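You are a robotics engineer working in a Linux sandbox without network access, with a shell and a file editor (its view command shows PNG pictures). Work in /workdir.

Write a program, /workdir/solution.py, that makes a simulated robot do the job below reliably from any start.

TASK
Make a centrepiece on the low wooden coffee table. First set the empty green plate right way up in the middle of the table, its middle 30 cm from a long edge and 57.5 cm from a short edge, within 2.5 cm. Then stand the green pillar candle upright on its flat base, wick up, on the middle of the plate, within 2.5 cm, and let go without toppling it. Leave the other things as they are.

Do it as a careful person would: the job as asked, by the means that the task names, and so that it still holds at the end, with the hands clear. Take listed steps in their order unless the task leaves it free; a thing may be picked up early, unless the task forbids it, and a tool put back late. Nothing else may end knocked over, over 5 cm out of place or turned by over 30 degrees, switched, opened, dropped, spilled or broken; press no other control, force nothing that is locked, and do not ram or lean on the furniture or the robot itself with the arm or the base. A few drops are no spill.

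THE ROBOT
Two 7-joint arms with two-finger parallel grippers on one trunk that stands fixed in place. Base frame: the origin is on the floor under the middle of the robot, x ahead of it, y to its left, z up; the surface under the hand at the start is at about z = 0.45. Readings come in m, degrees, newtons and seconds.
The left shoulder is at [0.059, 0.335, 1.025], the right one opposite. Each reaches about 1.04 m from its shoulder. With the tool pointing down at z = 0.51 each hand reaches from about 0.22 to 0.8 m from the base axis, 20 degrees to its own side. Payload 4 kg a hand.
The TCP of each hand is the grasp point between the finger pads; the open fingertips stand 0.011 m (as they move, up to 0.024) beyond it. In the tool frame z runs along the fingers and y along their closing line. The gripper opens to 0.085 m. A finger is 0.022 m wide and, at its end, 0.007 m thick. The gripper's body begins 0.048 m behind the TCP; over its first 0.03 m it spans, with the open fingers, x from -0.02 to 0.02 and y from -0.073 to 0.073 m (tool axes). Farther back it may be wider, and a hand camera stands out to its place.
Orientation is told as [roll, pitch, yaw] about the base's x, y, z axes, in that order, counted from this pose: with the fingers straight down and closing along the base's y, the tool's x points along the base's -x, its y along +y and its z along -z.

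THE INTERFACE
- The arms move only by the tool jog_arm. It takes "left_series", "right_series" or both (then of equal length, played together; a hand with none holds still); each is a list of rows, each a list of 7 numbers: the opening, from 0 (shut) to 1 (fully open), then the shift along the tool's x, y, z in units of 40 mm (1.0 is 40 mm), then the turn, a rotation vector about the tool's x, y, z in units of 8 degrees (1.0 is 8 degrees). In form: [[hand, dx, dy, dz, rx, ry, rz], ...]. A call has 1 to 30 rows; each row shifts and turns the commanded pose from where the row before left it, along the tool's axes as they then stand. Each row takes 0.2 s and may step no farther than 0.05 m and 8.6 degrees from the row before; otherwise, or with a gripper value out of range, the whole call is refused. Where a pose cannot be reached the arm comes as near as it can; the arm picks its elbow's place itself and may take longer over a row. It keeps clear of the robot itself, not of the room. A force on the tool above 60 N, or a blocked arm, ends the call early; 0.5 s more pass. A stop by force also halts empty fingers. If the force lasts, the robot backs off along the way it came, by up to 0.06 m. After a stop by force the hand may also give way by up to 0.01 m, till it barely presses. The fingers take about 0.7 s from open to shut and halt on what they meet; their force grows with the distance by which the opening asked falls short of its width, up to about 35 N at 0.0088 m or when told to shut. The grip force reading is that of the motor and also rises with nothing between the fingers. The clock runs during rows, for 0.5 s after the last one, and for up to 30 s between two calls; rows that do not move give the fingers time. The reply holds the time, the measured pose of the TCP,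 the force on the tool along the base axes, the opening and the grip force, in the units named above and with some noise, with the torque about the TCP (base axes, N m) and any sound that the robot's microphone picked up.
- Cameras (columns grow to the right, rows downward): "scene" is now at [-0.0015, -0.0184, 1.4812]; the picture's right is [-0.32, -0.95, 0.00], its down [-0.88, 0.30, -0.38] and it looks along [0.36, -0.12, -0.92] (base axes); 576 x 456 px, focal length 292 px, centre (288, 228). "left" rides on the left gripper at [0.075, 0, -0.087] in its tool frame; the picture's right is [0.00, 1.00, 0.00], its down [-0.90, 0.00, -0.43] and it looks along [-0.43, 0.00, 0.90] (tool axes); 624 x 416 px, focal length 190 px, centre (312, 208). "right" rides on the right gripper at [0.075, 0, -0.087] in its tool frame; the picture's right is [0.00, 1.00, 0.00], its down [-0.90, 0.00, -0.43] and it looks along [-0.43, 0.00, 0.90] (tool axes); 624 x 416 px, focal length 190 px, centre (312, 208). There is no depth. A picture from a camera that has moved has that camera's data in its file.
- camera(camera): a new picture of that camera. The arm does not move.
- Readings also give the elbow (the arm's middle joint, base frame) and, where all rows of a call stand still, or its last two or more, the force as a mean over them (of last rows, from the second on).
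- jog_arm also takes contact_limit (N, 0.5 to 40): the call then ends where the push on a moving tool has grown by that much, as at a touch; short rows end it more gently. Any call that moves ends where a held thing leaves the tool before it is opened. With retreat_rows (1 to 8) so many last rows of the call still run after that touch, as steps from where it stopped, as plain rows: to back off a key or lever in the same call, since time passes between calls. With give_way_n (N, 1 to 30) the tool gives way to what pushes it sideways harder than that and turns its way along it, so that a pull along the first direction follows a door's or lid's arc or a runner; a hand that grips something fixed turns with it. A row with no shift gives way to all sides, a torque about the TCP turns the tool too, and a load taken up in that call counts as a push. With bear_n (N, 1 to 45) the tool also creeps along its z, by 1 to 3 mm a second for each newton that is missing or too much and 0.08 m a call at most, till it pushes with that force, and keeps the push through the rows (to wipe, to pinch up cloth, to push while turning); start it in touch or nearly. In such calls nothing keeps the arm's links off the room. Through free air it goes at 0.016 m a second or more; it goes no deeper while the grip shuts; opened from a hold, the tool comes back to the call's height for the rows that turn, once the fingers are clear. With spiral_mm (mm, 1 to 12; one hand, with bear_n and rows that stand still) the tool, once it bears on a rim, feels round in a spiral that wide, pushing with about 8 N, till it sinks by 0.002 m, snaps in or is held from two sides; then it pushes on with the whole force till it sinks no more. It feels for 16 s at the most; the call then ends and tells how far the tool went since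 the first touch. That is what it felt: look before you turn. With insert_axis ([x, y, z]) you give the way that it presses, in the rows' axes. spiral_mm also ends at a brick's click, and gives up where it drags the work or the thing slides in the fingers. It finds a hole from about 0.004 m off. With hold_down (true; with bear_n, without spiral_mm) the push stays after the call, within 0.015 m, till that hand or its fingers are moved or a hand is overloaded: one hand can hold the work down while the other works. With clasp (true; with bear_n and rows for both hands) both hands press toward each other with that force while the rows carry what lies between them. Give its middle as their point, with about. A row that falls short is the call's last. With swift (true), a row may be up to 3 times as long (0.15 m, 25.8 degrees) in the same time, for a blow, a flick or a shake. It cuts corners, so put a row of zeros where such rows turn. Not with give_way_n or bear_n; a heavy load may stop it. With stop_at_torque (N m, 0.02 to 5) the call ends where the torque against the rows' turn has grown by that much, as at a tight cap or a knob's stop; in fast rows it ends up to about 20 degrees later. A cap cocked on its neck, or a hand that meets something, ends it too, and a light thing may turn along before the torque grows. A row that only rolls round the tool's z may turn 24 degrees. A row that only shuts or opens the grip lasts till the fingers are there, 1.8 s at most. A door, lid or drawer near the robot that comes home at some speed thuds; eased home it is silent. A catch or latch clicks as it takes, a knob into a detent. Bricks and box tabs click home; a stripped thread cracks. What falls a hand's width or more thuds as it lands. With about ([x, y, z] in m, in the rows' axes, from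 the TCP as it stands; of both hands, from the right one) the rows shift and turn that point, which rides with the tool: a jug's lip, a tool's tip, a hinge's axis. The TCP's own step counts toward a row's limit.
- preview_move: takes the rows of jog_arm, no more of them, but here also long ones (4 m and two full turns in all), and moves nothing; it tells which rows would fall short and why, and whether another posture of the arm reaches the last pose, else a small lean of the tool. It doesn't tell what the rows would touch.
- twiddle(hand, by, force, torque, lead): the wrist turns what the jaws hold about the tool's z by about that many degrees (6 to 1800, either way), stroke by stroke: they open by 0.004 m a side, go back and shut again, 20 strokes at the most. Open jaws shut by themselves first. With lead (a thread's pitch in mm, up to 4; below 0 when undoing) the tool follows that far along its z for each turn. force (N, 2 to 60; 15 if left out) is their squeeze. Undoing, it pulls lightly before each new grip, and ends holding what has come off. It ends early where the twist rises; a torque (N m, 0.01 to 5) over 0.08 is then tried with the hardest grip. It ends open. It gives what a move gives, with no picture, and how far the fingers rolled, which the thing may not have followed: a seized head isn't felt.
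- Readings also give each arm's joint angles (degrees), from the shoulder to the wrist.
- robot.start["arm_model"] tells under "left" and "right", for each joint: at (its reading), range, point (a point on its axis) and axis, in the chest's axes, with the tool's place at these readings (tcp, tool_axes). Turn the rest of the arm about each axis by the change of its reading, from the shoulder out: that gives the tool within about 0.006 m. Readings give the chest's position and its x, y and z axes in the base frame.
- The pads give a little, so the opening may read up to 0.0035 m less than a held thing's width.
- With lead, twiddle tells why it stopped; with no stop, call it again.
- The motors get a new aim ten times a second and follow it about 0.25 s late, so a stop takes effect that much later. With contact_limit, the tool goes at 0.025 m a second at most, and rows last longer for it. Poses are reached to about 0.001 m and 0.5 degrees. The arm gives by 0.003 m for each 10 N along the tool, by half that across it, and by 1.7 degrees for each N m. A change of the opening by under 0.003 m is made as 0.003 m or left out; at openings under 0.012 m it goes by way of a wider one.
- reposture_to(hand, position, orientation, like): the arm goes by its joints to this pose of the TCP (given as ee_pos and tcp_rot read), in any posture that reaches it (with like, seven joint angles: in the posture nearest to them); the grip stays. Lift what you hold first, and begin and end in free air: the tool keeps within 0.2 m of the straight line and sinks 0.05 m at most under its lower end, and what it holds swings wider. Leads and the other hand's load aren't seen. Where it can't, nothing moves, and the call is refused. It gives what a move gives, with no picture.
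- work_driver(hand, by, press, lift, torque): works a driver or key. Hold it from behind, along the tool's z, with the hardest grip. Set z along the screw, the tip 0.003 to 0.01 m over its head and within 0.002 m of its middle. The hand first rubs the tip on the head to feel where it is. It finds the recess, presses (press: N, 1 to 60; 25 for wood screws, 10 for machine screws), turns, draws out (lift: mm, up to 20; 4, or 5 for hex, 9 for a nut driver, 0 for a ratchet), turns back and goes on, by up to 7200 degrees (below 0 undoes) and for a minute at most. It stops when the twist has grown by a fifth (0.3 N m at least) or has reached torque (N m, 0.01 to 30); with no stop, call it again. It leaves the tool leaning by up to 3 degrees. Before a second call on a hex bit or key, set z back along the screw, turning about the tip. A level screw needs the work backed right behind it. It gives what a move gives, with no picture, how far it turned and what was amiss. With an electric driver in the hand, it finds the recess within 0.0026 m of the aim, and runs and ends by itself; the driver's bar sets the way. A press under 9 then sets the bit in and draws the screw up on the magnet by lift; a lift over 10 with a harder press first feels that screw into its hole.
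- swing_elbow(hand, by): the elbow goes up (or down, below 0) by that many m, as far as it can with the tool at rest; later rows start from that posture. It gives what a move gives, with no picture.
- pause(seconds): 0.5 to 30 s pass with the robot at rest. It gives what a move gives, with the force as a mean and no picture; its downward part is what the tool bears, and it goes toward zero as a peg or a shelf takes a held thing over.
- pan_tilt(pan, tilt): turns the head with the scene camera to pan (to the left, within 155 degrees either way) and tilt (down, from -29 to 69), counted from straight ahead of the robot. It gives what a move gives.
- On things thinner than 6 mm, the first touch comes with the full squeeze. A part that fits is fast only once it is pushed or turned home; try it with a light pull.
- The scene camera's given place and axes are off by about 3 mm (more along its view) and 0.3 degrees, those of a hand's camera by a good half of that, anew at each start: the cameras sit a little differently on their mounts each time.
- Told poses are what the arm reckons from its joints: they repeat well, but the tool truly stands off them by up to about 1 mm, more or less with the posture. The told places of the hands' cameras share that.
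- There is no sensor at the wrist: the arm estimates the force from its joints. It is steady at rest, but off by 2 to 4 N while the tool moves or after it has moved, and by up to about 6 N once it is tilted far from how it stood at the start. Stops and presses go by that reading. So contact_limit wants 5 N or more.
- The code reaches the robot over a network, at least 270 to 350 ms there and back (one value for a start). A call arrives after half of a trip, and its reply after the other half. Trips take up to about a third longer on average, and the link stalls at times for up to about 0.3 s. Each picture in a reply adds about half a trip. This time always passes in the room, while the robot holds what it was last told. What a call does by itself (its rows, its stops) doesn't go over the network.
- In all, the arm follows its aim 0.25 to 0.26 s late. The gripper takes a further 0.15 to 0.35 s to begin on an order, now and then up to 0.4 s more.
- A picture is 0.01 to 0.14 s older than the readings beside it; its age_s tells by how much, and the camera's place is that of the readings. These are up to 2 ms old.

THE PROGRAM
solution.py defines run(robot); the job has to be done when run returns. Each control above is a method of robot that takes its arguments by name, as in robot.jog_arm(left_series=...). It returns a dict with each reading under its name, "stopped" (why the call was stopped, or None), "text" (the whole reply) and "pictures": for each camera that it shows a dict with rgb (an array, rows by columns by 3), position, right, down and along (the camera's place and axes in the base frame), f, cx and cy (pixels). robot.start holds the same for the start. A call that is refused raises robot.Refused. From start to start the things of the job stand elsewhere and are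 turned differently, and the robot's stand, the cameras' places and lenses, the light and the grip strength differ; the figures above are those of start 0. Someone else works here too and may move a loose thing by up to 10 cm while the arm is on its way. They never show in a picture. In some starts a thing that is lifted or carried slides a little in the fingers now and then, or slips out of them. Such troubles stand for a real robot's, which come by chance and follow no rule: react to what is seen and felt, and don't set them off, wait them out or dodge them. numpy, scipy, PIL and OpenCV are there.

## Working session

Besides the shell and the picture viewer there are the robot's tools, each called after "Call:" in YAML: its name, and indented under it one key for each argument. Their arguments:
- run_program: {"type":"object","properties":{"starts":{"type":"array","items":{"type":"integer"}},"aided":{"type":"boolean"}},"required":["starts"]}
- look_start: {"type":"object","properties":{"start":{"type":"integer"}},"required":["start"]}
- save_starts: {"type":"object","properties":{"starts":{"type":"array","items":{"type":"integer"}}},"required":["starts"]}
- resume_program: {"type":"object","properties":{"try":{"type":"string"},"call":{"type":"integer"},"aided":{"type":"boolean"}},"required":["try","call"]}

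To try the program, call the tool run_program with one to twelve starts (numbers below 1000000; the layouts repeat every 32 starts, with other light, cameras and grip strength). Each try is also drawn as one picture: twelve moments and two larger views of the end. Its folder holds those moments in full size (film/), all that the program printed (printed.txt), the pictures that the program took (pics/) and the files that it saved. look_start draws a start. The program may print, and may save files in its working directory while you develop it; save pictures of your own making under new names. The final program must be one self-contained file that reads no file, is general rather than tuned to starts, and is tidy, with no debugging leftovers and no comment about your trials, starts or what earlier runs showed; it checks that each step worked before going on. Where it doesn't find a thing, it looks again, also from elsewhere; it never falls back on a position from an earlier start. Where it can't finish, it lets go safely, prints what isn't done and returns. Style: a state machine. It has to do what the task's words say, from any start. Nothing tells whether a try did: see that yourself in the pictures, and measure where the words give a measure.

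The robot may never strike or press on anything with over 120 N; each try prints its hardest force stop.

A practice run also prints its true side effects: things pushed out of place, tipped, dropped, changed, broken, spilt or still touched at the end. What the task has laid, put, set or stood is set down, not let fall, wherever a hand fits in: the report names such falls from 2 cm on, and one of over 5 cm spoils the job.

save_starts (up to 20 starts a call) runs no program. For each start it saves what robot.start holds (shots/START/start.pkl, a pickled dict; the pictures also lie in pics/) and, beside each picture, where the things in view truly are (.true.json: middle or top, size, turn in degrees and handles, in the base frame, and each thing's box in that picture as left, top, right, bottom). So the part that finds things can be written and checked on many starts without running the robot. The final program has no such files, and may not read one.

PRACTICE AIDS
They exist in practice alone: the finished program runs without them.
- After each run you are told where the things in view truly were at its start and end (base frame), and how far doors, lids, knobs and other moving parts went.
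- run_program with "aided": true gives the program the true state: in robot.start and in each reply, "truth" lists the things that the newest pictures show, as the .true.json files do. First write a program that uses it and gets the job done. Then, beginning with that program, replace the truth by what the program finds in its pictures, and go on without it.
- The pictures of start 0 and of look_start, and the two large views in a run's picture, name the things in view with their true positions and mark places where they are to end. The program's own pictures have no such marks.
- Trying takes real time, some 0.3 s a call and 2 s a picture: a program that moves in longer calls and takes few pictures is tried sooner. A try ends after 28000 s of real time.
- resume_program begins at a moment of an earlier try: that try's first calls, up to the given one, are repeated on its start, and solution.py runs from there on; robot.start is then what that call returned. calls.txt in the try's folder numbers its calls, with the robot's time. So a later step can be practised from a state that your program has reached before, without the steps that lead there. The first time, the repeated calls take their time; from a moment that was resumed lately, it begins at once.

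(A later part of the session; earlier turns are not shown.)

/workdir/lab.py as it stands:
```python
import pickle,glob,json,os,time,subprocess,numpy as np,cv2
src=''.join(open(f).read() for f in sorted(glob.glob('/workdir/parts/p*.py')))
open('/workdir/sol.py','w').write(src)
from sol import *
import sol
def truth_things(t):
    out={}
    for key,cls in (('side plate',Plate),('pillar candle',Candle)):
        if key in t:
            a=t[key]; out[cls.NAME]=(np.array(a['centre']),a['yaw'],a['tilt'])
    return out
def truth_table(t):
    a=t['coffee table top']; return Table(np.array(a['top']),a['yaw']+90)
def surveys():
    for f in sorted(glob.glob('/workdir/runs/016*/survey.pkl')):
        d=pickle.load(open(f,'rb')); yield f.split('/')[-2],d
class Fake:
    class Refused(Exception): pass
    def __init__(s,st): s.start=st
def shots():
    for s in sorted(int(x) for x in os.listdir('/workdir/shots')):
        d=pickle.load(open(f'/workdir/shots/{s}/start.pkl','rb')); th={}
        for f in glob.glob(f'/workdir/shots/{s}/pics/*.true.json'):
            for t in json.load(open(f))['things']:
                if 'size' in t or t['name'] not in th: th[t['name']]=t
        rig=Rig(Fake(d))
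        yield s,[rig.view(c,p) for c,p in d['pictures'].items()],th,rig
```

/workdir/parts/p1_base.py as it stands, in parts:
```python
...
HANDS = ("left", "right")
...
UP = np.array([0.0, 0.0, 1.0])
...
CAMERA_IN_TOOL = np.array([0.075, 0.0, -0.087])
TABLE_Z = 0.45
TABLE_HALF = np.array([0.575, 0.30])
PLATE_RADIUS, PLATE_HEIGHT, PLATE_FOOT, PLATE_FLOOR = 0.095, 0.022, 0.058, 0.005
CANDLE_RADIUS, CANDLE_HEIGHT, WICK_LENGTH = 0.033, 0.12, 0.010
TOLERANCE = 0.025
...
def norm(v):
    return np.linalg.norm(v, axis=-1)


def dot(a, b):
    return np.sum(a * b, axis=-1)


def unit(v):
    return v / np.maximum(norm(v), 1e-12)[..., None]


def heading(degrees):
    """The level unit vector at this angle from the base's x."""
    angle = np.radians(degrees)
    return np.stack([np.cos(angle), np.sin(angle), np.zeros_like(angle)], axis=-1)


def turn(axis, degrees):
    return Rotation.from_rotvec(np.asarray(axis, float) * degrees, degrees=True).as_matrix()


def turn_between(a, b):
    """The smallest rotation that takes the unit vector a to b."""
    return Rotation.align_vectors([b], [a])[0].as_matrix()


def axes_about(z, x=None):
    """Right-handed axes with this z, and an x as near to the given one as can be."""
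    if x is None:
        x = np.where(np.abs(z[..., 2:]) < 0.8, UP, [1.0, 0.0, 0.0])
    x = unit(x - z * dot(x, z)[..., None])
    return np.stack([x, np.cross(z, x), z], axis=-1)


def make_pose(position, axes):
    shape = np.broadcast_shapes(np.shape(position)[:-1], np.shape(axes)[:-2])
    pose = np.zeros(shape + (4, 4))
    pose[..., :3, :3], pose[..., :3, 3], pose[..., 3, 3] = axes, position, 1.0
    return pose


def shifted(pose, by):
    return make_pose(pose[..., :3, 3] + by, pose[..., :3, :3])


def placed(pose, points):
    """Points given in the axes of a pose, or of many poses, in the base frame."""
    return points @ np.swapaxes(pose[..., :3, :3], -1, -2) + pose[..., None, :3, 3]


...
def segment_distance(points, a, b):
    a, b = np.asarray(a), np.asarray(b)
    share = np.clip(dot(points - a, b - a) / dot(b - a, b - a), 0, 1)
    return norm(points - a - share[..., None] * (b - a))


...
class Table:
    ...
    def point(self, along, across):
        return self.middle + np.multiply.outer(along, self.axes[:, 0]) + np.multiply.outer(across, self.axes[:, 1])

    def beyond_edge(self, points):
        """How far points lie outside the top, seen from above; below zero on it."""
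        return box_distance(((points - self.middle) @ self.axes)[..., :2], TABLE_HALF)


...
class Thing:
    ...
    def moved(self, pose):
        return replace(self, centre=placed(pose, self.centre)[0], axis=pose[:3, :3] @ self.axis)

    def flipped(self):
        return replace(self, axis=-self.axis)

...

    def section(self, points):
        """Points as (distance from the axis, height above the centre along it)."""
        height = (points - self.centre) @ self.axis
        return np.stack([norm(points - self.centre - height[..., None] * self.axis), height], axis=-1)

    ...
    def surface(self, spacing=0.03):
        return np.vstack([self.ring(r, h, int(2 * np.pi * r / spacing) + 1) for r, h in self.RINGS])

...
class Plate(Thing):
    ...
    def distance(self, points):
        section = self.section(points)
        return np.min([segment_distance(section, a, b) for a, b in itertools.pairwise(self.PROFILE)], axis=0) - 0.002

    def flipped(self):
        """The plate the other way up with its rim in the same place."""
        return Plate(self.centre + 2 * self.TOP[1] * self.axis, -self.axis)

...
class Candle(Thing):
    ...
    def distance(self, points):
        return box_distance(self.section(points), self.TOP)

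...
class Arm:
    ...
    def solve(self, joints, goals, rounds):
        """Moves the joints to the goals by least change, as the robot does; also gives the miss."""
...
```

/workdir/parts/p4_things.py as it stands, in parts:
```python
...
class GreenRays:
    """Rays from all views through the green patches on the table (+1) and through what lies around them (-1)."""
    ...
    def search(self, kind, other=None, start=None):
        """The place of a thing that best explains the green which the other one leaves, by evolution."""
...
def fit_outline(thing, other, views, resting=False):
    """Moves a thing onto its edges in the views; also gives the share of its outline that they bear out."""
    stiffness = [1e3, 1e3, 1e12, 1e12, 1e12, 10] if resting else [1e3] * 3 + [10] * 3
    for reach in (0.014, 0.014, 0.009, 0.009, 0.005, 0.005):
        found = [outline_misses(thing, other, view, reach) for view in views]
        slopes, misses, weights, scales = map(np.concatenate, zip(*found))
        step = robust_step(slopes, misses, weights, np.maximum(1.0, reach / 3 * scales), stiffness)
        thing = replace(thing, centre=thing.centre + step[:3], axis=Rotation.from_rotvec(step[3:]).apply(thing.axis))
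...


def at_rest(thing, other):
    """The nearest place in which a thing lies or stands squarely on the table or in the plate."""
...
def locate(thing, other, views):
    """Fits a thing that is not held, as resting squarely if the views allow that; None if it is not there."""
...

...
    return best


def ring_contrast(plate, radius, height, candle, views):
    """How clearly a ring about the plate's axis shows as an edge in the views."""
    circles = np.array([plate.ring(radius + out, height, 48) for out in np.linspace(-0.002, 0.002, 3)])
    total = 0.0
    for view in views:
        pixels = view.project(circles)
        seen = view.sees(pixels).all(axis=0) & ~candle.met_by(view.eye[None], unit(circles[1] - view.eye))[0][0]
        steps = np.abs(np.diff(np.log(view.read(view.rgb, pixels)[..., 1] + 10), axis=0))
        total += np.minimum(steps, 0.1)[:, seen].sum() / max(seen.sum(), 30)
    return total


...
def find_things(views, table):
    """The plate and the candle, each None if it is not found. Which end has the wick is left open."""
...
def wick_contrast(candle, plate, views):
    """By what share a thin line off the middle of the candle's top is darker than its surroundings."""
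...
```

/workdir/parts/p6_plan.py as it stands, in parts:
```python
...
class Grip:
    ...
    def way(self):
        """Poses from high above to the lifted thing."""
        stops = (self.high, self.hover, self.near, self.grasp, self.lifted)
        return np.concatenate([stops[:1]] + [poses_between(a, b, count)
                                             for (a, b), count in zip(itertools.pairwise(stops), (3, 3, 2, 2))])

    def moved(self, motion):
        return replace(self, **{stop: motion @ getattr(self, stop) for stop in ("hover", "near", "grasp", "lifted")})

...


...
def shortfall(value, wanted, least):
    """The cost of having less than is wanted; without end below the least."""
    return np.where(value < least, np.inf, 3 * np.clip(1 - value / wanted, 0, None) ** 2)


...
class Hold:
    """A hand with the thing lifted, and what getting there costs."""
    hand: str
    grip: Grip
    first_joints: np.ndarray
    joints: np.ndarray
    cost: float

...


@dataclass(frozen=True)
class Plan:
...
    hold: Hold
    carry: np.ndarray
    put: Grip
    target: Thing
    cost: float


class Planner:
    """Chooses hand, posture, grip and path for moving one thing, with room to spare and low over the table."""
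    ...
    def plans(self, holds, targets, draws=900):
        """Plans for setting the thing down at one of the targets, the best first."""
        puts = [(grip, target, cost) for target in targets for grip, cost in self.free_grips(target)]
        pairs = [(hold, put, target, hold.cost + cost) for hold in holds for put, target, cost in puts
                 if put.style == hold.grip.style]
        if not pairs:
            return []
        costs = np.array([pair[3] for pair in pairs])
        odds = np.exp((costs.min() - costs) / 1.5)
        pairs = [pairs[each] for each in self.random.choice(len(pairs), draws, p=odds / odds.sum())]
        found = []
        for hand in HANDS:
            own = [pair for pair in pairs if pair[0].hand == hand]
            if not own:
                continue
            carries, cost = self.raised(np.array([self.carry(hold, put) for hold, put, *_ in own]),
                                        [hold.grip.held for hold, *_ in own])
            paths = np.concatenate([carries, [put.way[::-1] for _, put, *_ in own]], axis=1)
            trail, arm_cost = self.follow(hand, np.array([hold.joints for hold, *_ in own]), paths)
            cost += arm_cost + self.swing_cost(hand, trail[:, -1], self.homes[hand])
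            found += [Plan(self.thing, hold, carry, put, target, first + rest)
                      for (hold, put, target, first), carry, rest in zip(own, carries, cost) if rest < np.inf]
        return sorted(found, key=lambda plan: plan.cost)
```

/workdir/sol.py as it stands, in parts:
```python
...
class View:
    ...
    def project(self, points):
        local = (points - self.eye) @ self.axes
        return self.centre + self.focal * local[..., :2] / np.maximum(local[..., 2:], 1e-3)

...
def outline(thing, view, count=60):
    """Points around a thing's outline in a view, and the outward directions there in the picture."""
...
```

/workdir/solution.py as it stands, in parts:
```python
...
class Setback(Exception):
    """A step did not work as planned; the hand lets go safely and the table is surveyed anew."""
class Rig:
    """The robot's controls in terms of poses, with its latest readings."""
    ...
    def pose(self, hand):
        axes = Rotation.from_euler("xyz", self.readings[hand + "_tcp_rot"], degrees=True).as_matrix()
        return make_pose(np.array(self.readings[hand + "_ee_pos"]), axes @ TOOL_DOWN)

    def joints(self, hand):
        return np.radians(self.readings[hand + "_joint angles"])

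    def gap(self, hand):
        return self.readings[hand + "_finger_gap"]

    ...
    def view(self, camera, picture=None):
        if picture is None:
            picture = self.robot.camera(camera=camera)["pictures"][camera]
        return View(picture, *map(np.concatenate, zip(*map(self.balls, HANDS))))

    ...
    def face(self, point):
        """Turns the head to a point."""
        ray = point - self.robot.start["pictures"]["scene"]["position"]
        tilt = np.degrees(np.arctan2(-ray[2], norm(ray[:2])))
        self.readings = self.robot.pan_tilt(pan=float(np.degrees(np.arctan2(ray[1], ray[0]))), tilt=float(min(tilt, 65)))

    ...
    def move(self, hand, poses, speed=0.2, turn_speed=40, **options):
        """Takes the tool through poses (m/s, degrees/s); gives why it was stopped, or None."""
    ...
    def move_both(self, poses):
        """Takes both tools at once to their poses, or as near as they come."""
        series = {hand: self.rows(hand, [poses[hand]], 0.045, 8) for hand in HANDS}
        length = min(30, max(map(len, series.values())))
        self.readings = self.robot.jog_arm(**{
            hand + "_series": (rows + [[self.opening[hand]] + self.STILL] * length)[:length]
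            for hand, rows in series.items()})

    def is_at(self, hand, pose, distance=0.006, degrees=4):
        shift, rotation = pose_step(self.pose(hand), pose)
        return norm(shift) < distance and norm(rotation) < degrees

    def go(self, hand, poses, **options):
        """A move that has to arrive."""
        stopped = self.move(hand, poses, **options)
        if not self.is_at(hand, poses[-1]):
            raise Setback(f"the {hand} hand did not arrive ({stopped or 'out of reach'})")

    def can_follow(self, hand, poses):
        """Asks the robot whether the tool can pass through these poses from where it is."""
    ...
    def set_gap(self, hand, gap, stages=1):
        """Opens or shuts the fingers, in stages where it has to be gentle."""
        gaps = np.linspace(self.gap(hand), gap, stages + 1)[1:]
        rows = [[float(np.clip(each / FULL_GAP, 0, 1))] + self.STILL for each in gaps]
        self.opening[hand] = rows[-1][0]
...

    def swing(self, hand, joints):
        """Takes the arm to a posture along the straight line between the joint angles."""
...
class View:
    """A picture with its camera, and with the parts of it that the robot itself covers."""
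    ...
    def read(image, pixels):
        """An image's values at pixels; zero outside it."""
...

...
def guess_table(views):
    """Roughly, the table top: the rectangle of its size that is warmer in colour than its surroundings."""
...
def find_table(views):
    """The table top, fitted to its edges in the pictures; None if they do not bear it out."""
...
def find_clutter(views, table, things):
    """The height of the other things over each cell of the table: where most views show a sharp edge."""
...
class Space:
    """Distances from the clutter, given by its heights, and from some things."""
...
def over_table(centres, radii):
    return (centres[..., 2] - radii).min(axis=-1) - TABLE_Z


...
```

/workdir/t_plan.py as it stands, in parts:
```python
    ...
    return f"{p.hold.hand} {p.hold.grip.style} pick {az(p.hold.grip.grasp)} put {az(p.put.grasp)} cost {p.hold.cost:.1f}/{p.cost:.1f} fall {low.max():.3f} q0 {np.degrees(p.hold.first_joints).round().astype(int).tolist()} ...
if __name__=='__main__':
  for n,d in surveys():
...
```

View /workdir/start0/pics/000_scene.png

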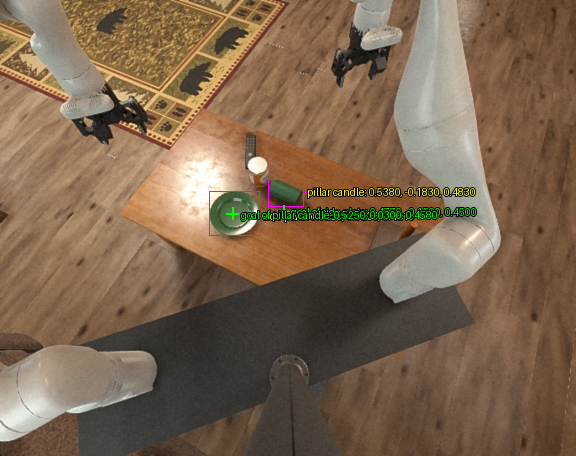

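```bash
cd /workdir && cat > parts/p7_job.py <<'EOF'


# ---------------------------------------------------------------- the job

class State(enum.Enum):
    """Each state is carried out by the Job's method of that name, which gives the next one."""
    SURVEY = "survey"
    DECIDE = "decide"
    REACH = "reach"
    GRASP = "grasp"
    CARRY = "carry"
    SET_DOWN = "set_down"
    RECOVER = "recover"
    WITHDRAW = "withdraw"
    CHECK = "check"
    END = "end"


class Job:
    MAX_ROUNDS = 24
    HOME = (0.52, 0.46)
    LOOKOUTS = ((0.50, 0.10), (0.68, 0.06), (0.68, 0.34), (0.40, 0.52))
    HOME_POSTURE = np.radians([[0, 30, 0, 90, 0, 55, 0]])

    def __init__(self, robot):
        self.rig = Rig(robot)
        self.views = [self.rig.view(camera, picture) for camera, picture in robot.start["pictures"].items()]
        self.table = guess_table(self.views)
        self.table_found = self.wick_known = self.diverted = False
        self.things = {Plate: None, Candle: None}
        self.homes, self.failed, self.way_out = {}, [], []
        self.heights = self.plan = self.grip = self.held = None
        self.rounds = 0

    def run(self):
        state = State.SURVEY
        while state is not State.END:
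            try:
                state = getattr(self, state.value)()
            except Setback as setback:
                print(f"Setback in {state.name}: {setback}.")
                state = State.RECOVER
        print("Not done: " + "; ".join(self.undone()) + "." if self.undone() else "The centrepiece is made.")

    # -- what is known

    @property
    def hand(self):
        return self.plan.hold.hand

    @property
    def kind(self):
        return type(self.plan.target)

    @property
    def other_kind(self):
        return Candle if self.kind is Plate else Plate

    def goal(self, kind):
        if kind is Plate:
            return Plate(self.table.middle + PLATE_HEIGHT / 2 * UP, UP)
        return Candle(np.append(self.things[Plate].centre[:2], TABLE_Z + PLATE_FLOOR + CANDLE_HEIGHT / 2), UP)

    def in_place(self, kind, within=TOLERANCE - 0.006):
        thing = self.things[kind]
        if thing is None or self.things[Plate] is None:
            return False
        return thing.tilt < 5 and norm((thing.centre - self.goal(kind).centre)[:2]) < within

    def undone(self):
        steps = {Plate: "the plate is not seen right way up in the middle of the table",
                 Candle: "the candle is not seen upright on the middle of the plate"}
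        return [text for kind, text in steps.items() if not self.in_place(kind)]

    def holding(self):
        width = self.kind.HELD_GAP
        return self.rig.opening[self.hand] == 0 and max(0.0012, width - 0.01) < self.rig.gap(self.hand) < width + 0.008

    # -- looking

    def outlook(self, hand, spot):
        """The pose in which a hand's camera looks across the table from over a spot on its own side."""
        side, table = 1 if hand == "left" else -1, self.table
        eye = np.array([spot[0], side * spot[1], 0.98])
        across = table.axes[:, 1] * np.sign(dot(table.axes[:, 1], [1, -0.2 * side, 0]))
        abreast = table.point(0.6 * dot(eye - table.middle, table.axes[:, 0]), 0)
        axes = axes_about(unit(unit(abreast + 0.36 * across - eye) + unit(abreast - 0.18 * across - eye)), across)
        return make_pose(eye - axes @ CAMERA_IN_TOOL, axes)

    def survey(self):
        """Looks at the table from many places, and from others each time, for all that is on it."""
        self.rounds += 1
        if self.rounds > self.MAX_ROUNDS:
            return State.END
        rig, views = self.rig, self.views if self.rounds == 1 else []
        rig.face(self.table.middle)
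        for hand in HANDS:
            self.homes[hand] = rig.arms[hand].solve(self.HOME_POSTURE, self.outlook(hand, self.HOME), 20)[0][0]
            rig.swing(hand, self.homes[hand])
        aside = 0.03 * heading(137.0 * self.rounds)[:2] * (self.rounds > 1)
        for spots in (*zip(self.LOOKOUTS + aside, (self.LOOKOUTS + aside)[::-1]), (self.HOME, self.HOME)):
            rig.move_both({hand: self.outlook(hand, spot) for hand, spot in zip(HANDS, spots)})
            views += [rig.view(hand) for hand in HANDS]
        views.append(rig.view("scene"))
        if not self.table_found:
            table = find_table(views)
            self.table, self.table_found = table or guess_table(views), table is not None
        before, (plate, candle) = self.things[Candle], find_things(views, self.table)
        self.things = {Plate: plate, Candle: candle}
        if not self.table_found or plate is None or candle is None:
            print("The table, the plate or the candle is not found; looking again.")
            return State.SURVEY
        self.heights = find_clutter(views, self.table, (plate, candle))
        self.things[Candle] = self.likely_way_round(candle, before)
        return State.DECIDE

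    def likely_way_round(self, candle, before):
        """Until the wick is seen from close by, it is taken to be where it was, or else at the end easier to look at."""
        if before is not None and abs(dot(candle.axis, before.axis)) > 0.7:
            return candle if dot(candle.axis, before.axis) > 0 else candle.flipped()
        self.wick_known = False
        if abs(candle.axis[2]) > 0.7:
            return candle
        space = Space(self.table, self.heights)
        return max((candle, candle.flipped()), key=lambda each: space.distance(each.centre[None] + 0.09 * each.axis)[0])

    def check(self):
        """A look from where the hands rest; a full survey follows unless both things are where they are expected."""
        views, (plate, candle) = self.rig.views(), self.things.values()
        if plate is None or candle is None or self.heights is None:
            return State.SURVEY
        seen = {Plate: locate(plate, candle, views), Candle: locate(candle, plate, views)}
        if any(seen[kind] is None or seen[kind].apart(self.things[kind]) > 0.02 for kind in seen):
            return State.SURVEY
        self.things = seen
        return State.DECIDE

    def aim(self):
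        """Fits the grip to the thing as it is seen now; raises if it or the other thing has been moved."""
        self.views = self.rig.views()
        planned, other = self.plan.thing, self.things[self.other_kind]
        seen = locate(self.things[self.kind], other, self.views)
        if seen is None or seen.apart(planned) > 0.015:
            self.things[self.kind] = seen if self.kind is Plate else self.things[self.kind]
            raise Setback(f"the {planned.NAME} is no longer where it was")
        self.watch(other, seen)
        self.things[self.kind] = seen
        rotation = turn_between(planned.axis, seen.axis)
        self.grip = self.plan.hold.grip.moved(make_pose(seen.centre - rotation @ planned.centre, rotation))

    def watch(self, bystander, thing):
        seen, share = fit_outline(bystander, thing, self.views)
        if share < 0.3 or share > 0.5 and seen.apart(bystander) > 0.025:
            raise Setback(f"the {bystander.NAME} is no longer where it was")

    def measure_held(self):
        """Finds the held thing in the tool's axes anew, since it may have slid or pivoted."""
        self.views, tool = self.rig.views(), self.rig.pose(self.hand)
        seen = locate_held(self.held, tool, self.things[self.other_kind], self.views)
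        if seen is None:
            raise Setback(f"the {self.held.NAME} is not seen in the hand")
        self.things[self.kind], self.held = seen, seen.moved(np.linalg.inv(tool))
        return seen

    # -- deciding

    def best_plan(self, thing, other, targets, holds=None):
        planner = Planner(self.rig, self.homes, Space(self.table, self.heights, other), thing)
        holds = holds or [replace(hold, cost=hold.cost + 2 * sum(map(hold.resembles, self.failed))) for hold in planner.holds()]
        return next(iter(planner.plans(holds, targets)), None)

    def parking_places(self, thing, other):
        """Places where a thing can stand out of the way for a while, the handiest first."""
        spots = self.table.point(*np.meshgrid(*(np.arange(-half, half, 0.025) for half in TABLE_HALF))).reshape(-1, 3)
        spots = spots + (0.002 - thing.BASE[1]) * UP
        level = [1, 1, 0]
        plate = other if isinstance(other, Plate) else self.goal(Plate)
        lane = segment_distance(spots * level, plate.centre * level, self.table.middle * level + 1e-6) - PLATE_RADIUS
        room = np.min([Space(self.table, self.heights, other).distance(spots * level + (TABLE_Z + 0.02) * UP),
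                       -self.table.beyond_edge(spots) - 0.02, lane], axis=0) - thing.TOP[0]
        cost = shortfall(room, 0.1, 0.03) + 2 * (norm(spots - thing.centre) + norm(spots - self.table.middle))
        places = []
        while np.isfinite(cost).any() and len(places) < 8:
            places.append(at_rest(type(thing)(spots[cost.argmin()], UP), None))
            cost[norm(spots - spots[cost.argmin()]) < 0.08] = np.inf
        return places

    def parking_plan(self, thing, other):
        """Of the plans that stand a thing aside, the one after which the rest of the job is easiest."""
        choices = []
        for place in self.parking_places(thing, other):
            plan = self.best_plan(thing, other, [place])
            if plan is not None:
                plate, candle = (place, other) if isinstance(place, Plate) else (other, place)
                centrepiece = self.goal(Plate), replace(self.goal(Candle), centre=self.table.middle + 0.065 * UP)
                rest = [self.best_plan(candle, centrepiece[0], centrepiece[1:])]
                if plate.apart(centrepiece[0]) > TOLERANCE:
                    rest.append(self.best_plan(plate, candle, centrepiece[:1]))
                choices.append((plan.cost + sum(50 if each is None else each.cost for each in rest), plan))
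            if sum(cost < 50 for cost, _ in choices) == 3:
                break
        return min(choices, key=lambda choice: choice[0], default=(0, None))[1]

    def next_plan(self):
        plate, candle = self.things[Plate], self.things[Candle]
        touching = candle.distance(plate.surface(0.01)).min() < 0.008
        candle_on_top = touching and dot(candle.centre - plate.centre, plate.axis) * plate.axis[2] > 0
        if self.in_place(Plate, 0.013):
            return self.best_plan(candle, plate, [self.goal(Candle)]) or self.parking_plan(candle, plate)
        goal_free = candle.distance(self.goal(Plate).surface(0.01)).min() > 0.025
        plan = self.best_plan(plate, candle, [self.goal(Plate)]) if goal_free and not candle_on_top else None
        if plan is None and (candle_on_top or not touching):
            plan = self.parking_plan(candle, plate)
        if plan is None and not candle_on_top:
            plan = self.parking_plan(plate, candle)
        return plan

    def decide(self):
        self.rounds += 1
        if not self.undone() or self.rounds > self.MAX_ROUNDS:
            return State.END
        self.plan = self.next_plan()
        if self.plan is None:
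            print("No way is found to move the next thing; looking again.")
            if not self.wick_known:
                self.things[Candle] = self.things[Candle].flipped()
            return State.SURVEY
        self.grip, self.diverted = self.plan.hold.grip, False
        print(f"The {self.hand} hand moves the {self.kind.NAME} to {self.plan.target.centre.round(3)}.")
        return State.REACH

    # -- moving one thing

    def reach(self):
        rig, hand, plan = self.rig, self.hand, self.plan
        rig.set_gap(hand, self.grip.gap)
        self.failed.append(plan.hold)
        rig.swing(hand, plan.hold.first_joints)
        rig.go(hand, [self.grip.high])
        if not rig.can_follow(hand, np.concatenate([self.grip.way[1:], plan.carry[1:], plan.put.way[-2::-1]])):
            raise Setback("the arm cannot follow the planned path")
        self.failed.pop()
        self.aim()
        for stop in ("hover", "near"):
            self.way_out.insert(0, rig.pose(hand))
            rig.go(hand, [getattr(self.grip, stop)], speed=0.12)
            self.aim()
        return State.GRASP

    def grasp(self):
        rig, hand = self.rig, self.hand
        self.way_out.insert(0, rig.pose(hand))
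        self.failed.append(self.plan.hold)
        rig.go(hand, [self.grip.grasp], contact_limit=10)
        if self.kind is Candle:
            self.confirm_wick()
        rig.set_gap(hand, 0)
        if not self.holding():
            raise Setback(f"the fingers did not shut on the {self.kind.NAME}")
        self.held = self.grip.held
        self.convey([self.grip.lifted], speed=0.04, turn_speed=15)
        self.measure_held()
        self.failed.pop()
        return State.CARRY

    def confirm_wick(self):
        candle = self.things[Candle]
        seen = wick_contrast(candle, self.things[Plate], [self.views[1 + HANDS.index(self.hand)], self.rig.view(self.hand)])
        print("wick", seen)

    def convey(self, poses, **options):
        """Moves the held thing; raises unless it arrives, still in the fingers."""
        stopped = self.rig.move(self.hand, poses, **options)
        tool = self.rig.pose(self.hand)
        self.way_out = self.grip.way_out(tool)
        self.things[self.kind] = self.held.moved(tool)
        if not self.holding():
            raise Setback(f"the {self.kind.NAME} has slipped out of the fingers")
        if "contact_limit" not in options and not self.rig.is_at(self.hand, poses[-1], 0.01, 6):
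            raise Setback(f"the {self.kind.NAME} did not arrive ({stopped or 'out of reach'})")
        return stopped

    def carry(self):
        """Follows the planned path, higher where the thing now hangs lower than was planned."""
        path = self.plan.carry[1:]
        lowest = [placed(path, held.surface())[..., 2].min(axis=1) for held in (self.plan.hold.grip.held, self.held)]
        self.convey(shifted(path, np.maximum(lowest[0] - lowest[1], 0)[:, None] * UP), speed=0.12, turn_speed=30)
        return State.SET_DOWN

    def set_down(self):
        rig, hand, target = self.rig, self.hand, self.plan.target
        self.grip = self.plan.put
        self.watch(self.things[self.other_kind], self.measure_held())
        if self.kind is Plate:
            self.lay_plate(target)
        else:
            self.stand_candle(target)
        rig.set_gap(hand, self.grip.gap, stages=5)
        self.things[self.kind], self.held = target, None
        return State.WITHDRAW

    def lay_plate(self, target):
        offset = (target.centre - self.held.moved(self.grip.lifted).centre) * [1, 1, 0]
        self.grip = self.grip.moved(make_pose(offset, np.eye(3)))
        self.convey([self.grip.lifted], speed=0.06)
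        self.convey([self.grip.grasp], speed=0.04, turn_speed=15)

    def stand_candle(self, target):
        rig, hand = self.rig, self.hand
        for _ in range(3):
            tool = rig.pose(hand)
            axes = turn_between(self.things[Candle].axis, target.axis) @ tool[:3, :3]
            standing = make_pose(target.centre - axes @ self.held.centre, axes)
            self.convey([shifted(standing, 0.012 * UP)], speed=0.06, turn_speed=20)
            self.convey([shifted(standing, -0.008 * UP)], speed=0.012, contact_limit=6)
            if self.measure_held().apart(target) < 0.012:
                return
        raise Setback("the candle does not come to stand")

    # -- getting clear

    def recover(self):
        """After a setback: a thing still held is stood aside or, failing that, lowered where it is."""
        if self.plan is None:
            return State.SURVEY
        rig, hand = self.rig, self.hand
        if self.held is not None and self.holding():
            if not self.diverted:
                self.diverted = True
                plan = self.diversion()
                if plan is not None:
                    self.plan = plan
                    return State.CARRY
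            tool = rig.pose(hand)
            rig.move(hand, [shifted(tool, -(over_table(self.held.moved(tool).surface(), 0) + 0.005) * UP)],
                     speed=0.02, contact_limit=6)
            self.way_out = self.grip.way_out(rig.pose(hand))
        self.held = None
        rig.set_gap(hand, self.grip.gap, stages=5)
        return State.WITHDRAW

    def diversion(self):
        """A plan for standing the held thing aside, with the other thing sought anew."""
        views, thing = self.rig.views(), self.things[self.kind]
        green = GreenRays(views, self.table)
        other = self.things[self.other_kind]
        if len(green.seeds):
            other = self.things[self.other_kind] = locate(green.search(self.other_kind, thing, other), thing, views) or other
        grip = replace(self.plan.hold.grip, lifted=self.rig.pose(self.hand), held=self.held)
        hold = replace(self.plan.hold, grip=grip, joints=self.rig.joints(self.hand), cost=0)
        return self.best_plan(thing, other, self.parking_places(thing, other), [hold])

    def withdraw(self):
        rig, hand = self.rig, self.hand
        if self.way_out:
            rig.move(hand, self.way_out[:1], speed=0.06)
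            rig.move(hand, self.way_out[1:])
        self.way_out = []
        for _ in range(2):
            try:
                rig.swing(hand, self.homes[hand])
                break
            except Setback:
                rig.move(hand, [shifted(rig.pose(hand), 0.12 * UP)])
        self.plan = None
        return State.CHECK


def run(robot):
    Job(robot).run()
EOF
python3 - <<'EOF'
import re
def sub(f,a,b):
    s=open(f).read(); assert a in s,(f,a); open(f,'w').write(s.replace(a,b))
sub('parts/p1_base.py','''    def section(self, points):''','''    def apart(self, other):
        """About how far its farthest point lies from that of the same thing in another place."""
        return norm(self.centre - other.centre) + norm(self.TOP) * norm(self.axis - other.axis)

    def section(self, points):''')
sub('parts/p4_things.py','''    return thing, np.sum(weights * (np.abs(misses) < 1 + 0.002 * scales)) / max(len(misses), 20)''',
'''    return thing, np.mean(weights * (np.abs(misses) < 1 + 0.002 * scales)) if len(misses) > 20 else np.nan''')
sub('parts/p4_things.py','''def ring_contrast(''','''def locate_held(held, tool, other, views):
    """Fits a held thing, which may have slid or pivoted between the fingers; None if it is not there."""
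    best, best_share = None, 0.45
    for slide, pivot in itertools.product(([0, 0, 0], [-0.015, 0, 0], [0, 0, 0.015]), (0, -15, 15)):
        guess = held.moved(tool @ make_pose(np.array(slide, float), turn([0, 1, 0], pivot)))
        seen, share = fit_outline(guess, other, views)
        if share > best_share:
            best, best_share = seen, share + 0.03
    return best


def ring_contrast(''')
sub('parts/p6_plan.py','''    def moved(self, motion):
        return replace(self, **{stop: motion @ getattr(self, stop) for stop in ("hover", "near", "grasp", "lifted")})
''','''    def moved(self, motion):
        return replace(self, **{stop: motion @ getattr(self, stop) for stop in ("hover", "near", "grasp", "lifted")})

    def way_out(self, tool):
        """The poses through which a hand backs away that lets go in this pose."""
        grip = self.moved(tool @ np.linalg.inv(self.grasp))
        return [grip.near, grip.hover, grip.high]
''')
sub('parts/p6_plan.py','''    joints: np.ndarray
    cost: float
''','''    joints: np.ndarray
    cost: float

    def resembles(self, other):
        return self.hand == other.hand and np.abs(self.joints - other.joints).max() < 0.5
''')
sub('parts/p6_plan.py','''class Plan:
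    hold: Hold''','''class Plan:
    thing: Thing
    hold: Hold''')
sub('parts/p6_plan.py','Plan(hold, carry, put, target, first + rest)','Plan(self.thing, hold, carry, put, target, first + rest)')
EOF
cat > dev.py <<'EOF'


# ---- dev only
import pickle
_init=View.__init__
def _keep(s,p,c,r): _init(s,p,c,r); s.raw=(p,c,r)
View.__init__=_keep
TRUTH={}; LOG=[]
class Spy:
    def __init__(s,r): s.r=r; s.start=r.start; s.Refused=r.Refused; s.t=0
    def __getattr__(s,n):
        f=getattr(s.r,n)
        def g(**k):
            r=f(**k)
            for t in r.get('truth',[]): TRUTH[t['name']]=t
            s.t=r.get('time_s',s.t)
            if r.get('stopped'): print(f"    [{n} stopped: {r['stopped'][:110]}]")
            elif n=='jog_arm' and ('out of reach' in r['text'] or 'body' in r['text']): print('    [',r['text'][:120].replace('\n',' '),']')
            elif n=='preview_move' and 'fall short' in r['text']: print('    [',r['text'][:200].replace('\n',' '),']')
            return r
        return g
def _err(th):
    if th is None: return 'None'
    t=TRUTH.get('side plate' if th.NAME=='plate' else 'pillar candle')
    if t is None: return f"{th.NAME[0]} {th.centre.round(3)} t{th.tilt:.0f}"
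    return f"{th.NAME[0]} err {((th.centre-t['centre'])*1000).round().astype(int).tolist()} t{th.tilt:.0f}/{t['tilt']}"
def _wrap(name,after):
    f=getattr(Job,name)
    def g(s,*a,**k):
        pre=dict(things=dict(s.things),held=s.held,tool=s.rig.pose(s.hand) if s.plan else None,hand=s.hand if s.plan else None,kind=s.kind.NAME if s.plan else None)
        try: return f(s,*a,**k)
        finally: after(s,name,pre)
    setattr(Job,name,g)
def _plain(t): return None if t is None else (t.NAME,t.centre,t.axis)
LAST=[]
_view=Rig.view
def _v(s,*a,**k):
    v=_view(s,*a,**k); LAST.append(v.raw); return v
Rig.view=_v
def _log(s,name,pre):
    LOG.append(dict(name=name,views=list(LAST),truth=dict(TRUTH),things=[_plain(t) for t in pre['things'].values()],after=[_plain(t) for t in s.things.values()],held=_plain(pre['held']),tool=pre['tool'],hand=pre['hand'],kind=pre['kind'],table=(s.table.middle,s.table.angle),heights=s.heights,readings={k:v for k,v in s.rig.readings.items() if k not in('pictures','truth')}))
    LAST.clear()
    if name in('survey','check'): print(f"  {name} {s.rig.robot.t:.0f}s",*[_err(t) for t in s.things.values()])
    elif name=='measure_held' and s.held is not None: print(f"  held",_err(s.things[s.kind]),'moved',((s.held.centre-pre['held'].centre)*1000).round().astype(int).tolist(),f"{np.degrees(norm(s.held.axis-pre['held'].axis)):.0f}deg gap {s.rig.gap(s.hand)}")
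    elif name=='aim' and VERBOSE: print(f"  aim",_err(s.things[s.kind]))
VERBOSE=True
for _n in ('survey','check','aim','measure_held','confirm_wick'): _wrap(_n,_log)
def _plan(s,name,pre):
    p=s.plan
    if p is None: return
    def az(P): z=P[:3,2]; return f"az{np.degrees(np.arctan2(z[1],z[0])):.0f}/el{-np.degrees(np.arcsin(z[2])):.0f}"
    low=placed(p.carry,p.hold.grip.held.surface())[...,2].min(axis=1)-TABLE_Z
    print(f"    {p.hold.grip.style} pick {az(p.hold.grip.grasp)} put {az(p.put.grasp)} cost {p.hold.cost:.1f}/{p.cost:.1f} fall {low.max():.3f}")
_wrap('decide',_plan)
def run(robot):
    for t in robot.start.get('truth',[]): TRUTH[t['name']]=t
    try: Job(Spy(robot)).run()
    finally: pickle.dump(dict(log=LOG,model=robot.start['arm_model']),open('log.pkl','wb'))
EOF
cat > devbuild.sh <<'EOF'
#!/bin/sh
cd /workdir; cat parts/p*.py dev.py > solution.py; python3 -c "import ast;ast.parse(open('solution.py').read())"
EOF
chmod +x devbuild.sh; ./devbuild.sh
python3 - <<'EOF'
import os; os.chdir('/workdir')
from lab import *
print(sorted({round(th['coffee table top']['top'][2],4) for s,v,th,r in shots()}))
EOF
```

```text
[0.45]
```

Call:
run_program:
  starts: [9]
  aided: true

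```text
start 9: the program ran to its end; ended at 226 s after 148 calls; force stops 0; side effects: none; picture: runs/017_start9/film.png
truly, at the start (base frame, m): side plate middle [0.64, 0.025, 0.461], turned -27.0 degrees; coffee table top top [0.513, -0.124, 0.45], turned -45.0 degrees; pillar candle middle [0.785, -0.005, 0.483], turned -23.0 degrees
truly, at the end (base frame, m): side plate middle [0.511, -0.12, 0.461], turned -37.0 degrees; coffee table top top [0.513, -0.124, 0.45], turned -45.0 degrees; pillar candle middle [0.512, -0.12, 0.515], turned 63.0 degrees; lever nutcracker lever middle [0.212, -0.395, 0.62], turned to 0.0 degrees (shut 0.0, open 75.0)
truly, parts that move: lever nutcracker lever turns from 0 (shut) to 75 (open) degrees: 0 at the start, 0 to 0 on the way, 0 at the end; television remote channel key slides from 0 (shut) to 3 (open) mm: -0 at the start, -0 to -0 on the way, -0 at the end; television remote power key slides from 0 (shut) to 3 (open) mm: -0 at the start, -0 to -0 on the way, -0 at the end
  survey 36s p err [1, -2, 0] t0/0 c err [1, -1, 0] t90/90
The left hand moves the plate to [ 0.513 -0.125  0.461].
    (-1,) pick az-60/el30 put az-75/el30 cost 1.4/4.1 fall 0.038
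  aim p err [2, 0, 0] t0/0
  aim p err [1, 2, 0] t0/0
  aim p err [0, 2, 0] t0/0
  held p err [1, -6, 1] t3/1 moved [-2, 2, 13] 2deg gap 0.004
  held p err [2, -4, 1] t2/2 moved [8, -2, 1] 1deg gap 0.004
  check 91s p err [1, -4, 0] t0/0 c err [1, -3, 0] t90/90
The right hand moves the candle to [ 0.512 -0.124  0.515].
    (40,) pick az67/el50 put az75/el40 cost 0.6/3.9 fall 0.141
  aim c err [2, -5, 0] t90/90
  aim c err [2, -4, 0] t90/90
  aim c err [2, -4, 0] t90/90
wick 0.7640383400034118
  held c err [13, -20, -24] t57/90 moved [39, -21, 29] 40deg gap 0.062
    [jog_arm stopped: stopped in row 4 (right hand): the held thing left the tool; the commanded pose is now the measured one]
Setback in CARRY: the candle has slipped out of the fingers.
  check 144s p err [1, -4, 0] t0/0 c err [45, -24, 43] t55/90
  survey 164s p err [1, -1, 0] t0/0 c err [1, -1, 0] t90/90
The right hand moves the candle to [ 0.512 -0.121  0.515].
    (40,) pick az67/el50 put az-75/el40 cost 0.3/2.0 fall 0.045
  aim c err [2, -3, 0] t90/90
  aim c err [1, -3, 0] t90/90
  aim c err [2, -2, 0] t90/90
wick 0.8185624827862675
  held c err [1, -1, -1] t90/90 moved [-1, -2, 3] 1deg gap 0.064
  held c err [1, -2, -2] t2/1 moved [-1, 1, 2] 2deg gap 0.064
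    [jog_arm stopped: stopped in row 8 (right hand): the force on the tool changed by as much as was asked; the commanded pose now l]
  held c err [1, -1, -1] t1/2 moved [0, 0, -1] 1deg gap 0.064
  check 224s p err [2, -4, 0] t0/0 c err [0, -3, 0] t0/0
The centrepiece is made.
```

View /workdir/runs/017_start9/film.png

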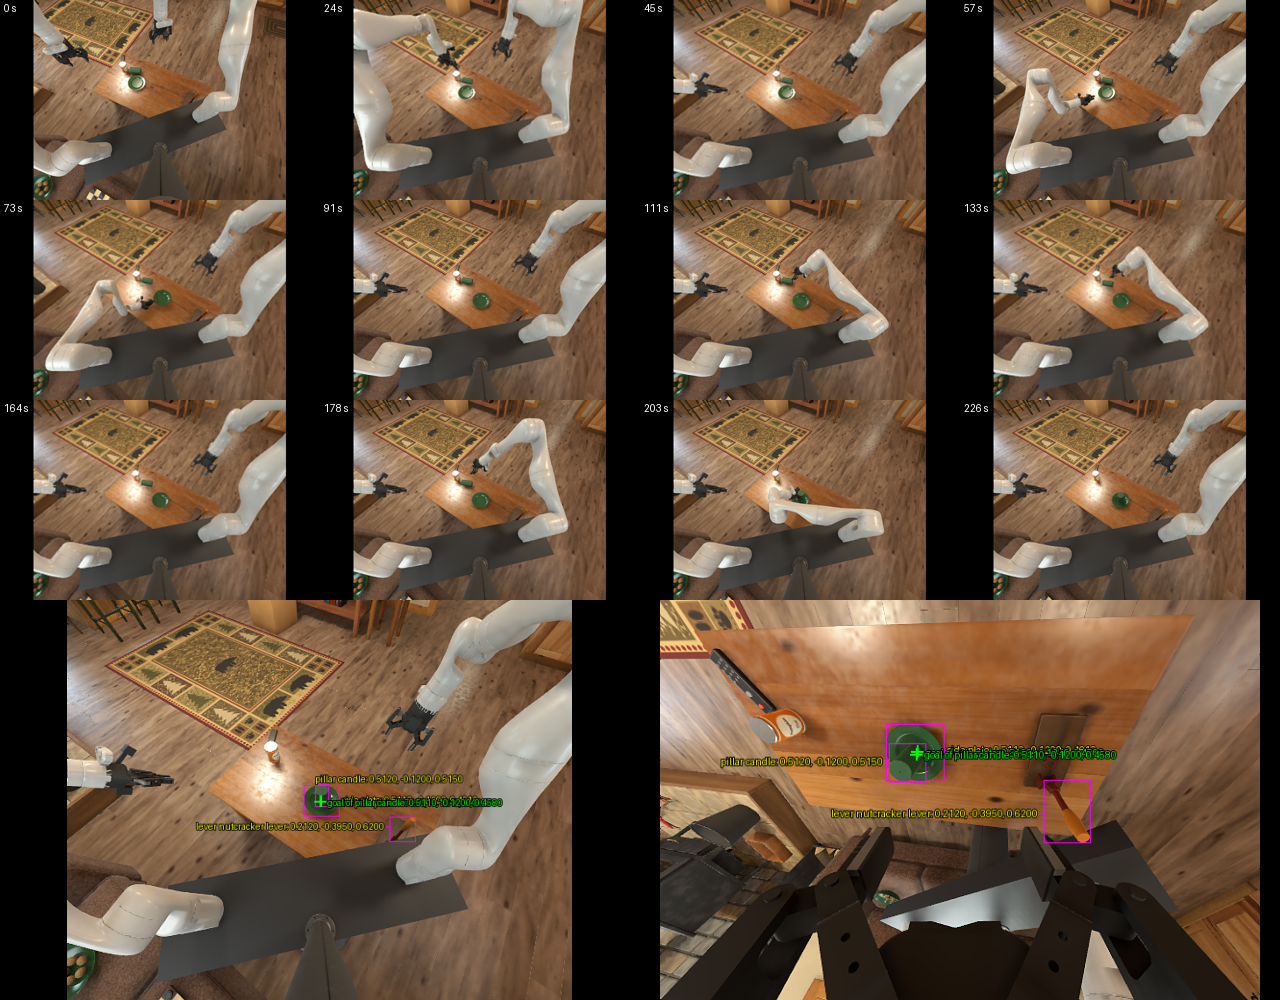

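```bash
cd /workdir && cat > rl.py <<'EOF'
"""run log tools: rl.py run idx [cam] -> draws fits"""
from lab import *
import sys
def mk(t): return None if t is None else {'plate':Plate,'candle':Candle}[t[0]](t[1],t[2])
def load(run):
    d=pickle.load(open(glob.glob(f'/workdir/runs/{run}*/log.pkl')[0],'rb')); return d['log']
def draw(v,things,col=(255,255,0),im=None):
    if im is None: im=v.raw[0]['rgb'].copy() if hasattr(v,'raw') else v.rgb.astype(np.uint8)
    for th in things:
        if th is None: continue
        for q in v.project(outline(th,v,90)[0]):
            if np.abs(q).max()<2000: cv2.circle(im,tuple(int(round(x)) for x in q),0,col)
    return im
def V(r):
    v=View(*r); v.raw=r; return v
def tile(ims,n,name):
    h=max(i.shape[0] for i in ims); w=max(i.shape[1] for i in ims)
    ims=[np.pad(i,((0,h-i.shape[0]),(0,w-i.shape[1]),(0,0))) for i in ims]; ims+=[ims[0]*0]*(-len(ims)%n)
    cv2.imwrite(name,np.vstack([np.hstack(ims[i:i+n]) for i in range(0,len(ims),n)])[...,::-1])
if __name__=='__main__':
    L=load(sys.argv[1])
    if len(sys.argv)==2:
        print([(i,e['name'][:5],e['kind']) for i,e in enumerate(L)])
    else:
        ims=[]
        for a in sys.argv[2:]:
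            i,*c=a.split(':'); e=L[int(i)]; vs=e['views'][-3:]
            if c: vs=[vs[-1] if len(vs)<3 else vs[1+HANDS.index(e['hand'])]] if c[0]=='h' else [e['views'][int(c[0])]]
            for r in vs:
                im=draw(V(r),[mk(t) for t in e['after']]); cv2.putText(im,f"{i} {e['name']}",(5,15),0,.5,(255,255,255)); ims.append(im)
        tile(ims,3,'v/t.png')
EOF
python3 rl.py 017; grep -n "" runs/017_start9/calls.txt | sed -n 70,100p | cut -c1-150
```

```text
[(0, 'surve', None), (1, 'aim', 'plate'), (2, 'aim', 'plate'), (3, 'aim', 'plate'), (4, 'measu', 'plate'), (5, 'measu', 'plate'), (6, 'check', None), (7, 'aim', 'candle'), (8, 'aim', 'candle'), (9, 'aim', 'candle'), (10, 'confi', 'candle'), (11, 'measu', 'candle'), (12, 'check', None), (13, 'surve', None), (14, 'aim', 'candle'), (15, 'aim', 'candle'), (16, 'aim', 'candle'), (17, 'confi', 'candle'), (18, 'measu', 'candle'), (19, 'measu', 'candle'), (20, 'measu', 'candle'), (21, 'check', None)]
70:70 111.8 s camera
71:71 113.5 s jog_arm
72:72 113.8 s camera
73:73 114.4 s camera
74:74 114.9 s camera
75:75 118.0 s jog_arm
76:76 118.3 s camera
77:77 121.6 s jog_arm
78:78 124.8 s jog_arm
79:79 125.1 s camera
80:80 125.7 s camera
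81:81 126.2 s camera
82:82 128.3 s jog_arm
83:83 131.5 s jog_arm
84:84 133.3 s jog_arm
85:85 135.0 s jog_arm
86:86 138.1 s reposture_to
87:87 141.2 s reposture_to
88:88 144.3 s reposture_to
89:89 144.7 s camera
90:90 145.2 s camera
91:91 145.7 s camera
92:92 147.3 s pan_tilt
93:93 149.9 s jog_arm
94:94 150.2 s camera
95:95 150.8 s camera
96:96 153.4 s jog_arm
97:97 153.7 s camera
98:98 154.3 s camera
99:99 156.5 s jog_arm
100:100 156.8 s camera
```

```bash
cd /workdir && python3 rl.py 017 9:h 10:h 11:h 18:h 19:h 4:h; python3 - <<'EOF'
import os; os.chdir('/workdir')
from rl import *
L=load('017')
for i in (9,10,11,12,18): print(i,L[i]['truth']['pillar candle']['centre'],L[i]['truth']['pillar candle']['yaw'],L[i]['readings']['right_ee_pos'],L[i]['readings']['right_finger_gap'],L[i]['readings']['right_grip_force'],L[i]['readings']['right_contact_force'])
EOF
```

```text
9 [0.785, -0.005, 0.483] -23.0 [0.7632, -0.0612, 0.5278] 0.0851 0.2 [1.1, -2.6, -0.3]
10 [0.785, -0.005, 0.483] -23.0 [0.7765, -0.0319, 0.4883] 0.0851 0.1 [1.6, -2.4, -1.5]
11 [0.788, -0.007, 0.482] -24.0 [0.7764, -0.0317, 0.5109] 0.062 18.9 [0.5, -4.3, 2.2]
12 [0.745, -0.006, 0.483] -23.0 [0.463, -0.3862, 0.9133] 0.0851 0.1 [1.2, -0.5, 1.0]
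18 [0.748, -0.006, 0.502] -24.0 [0.7362, -0.0316, 0.5089] 0.064 19.5 [0.3, -3.5, -5.0]
```

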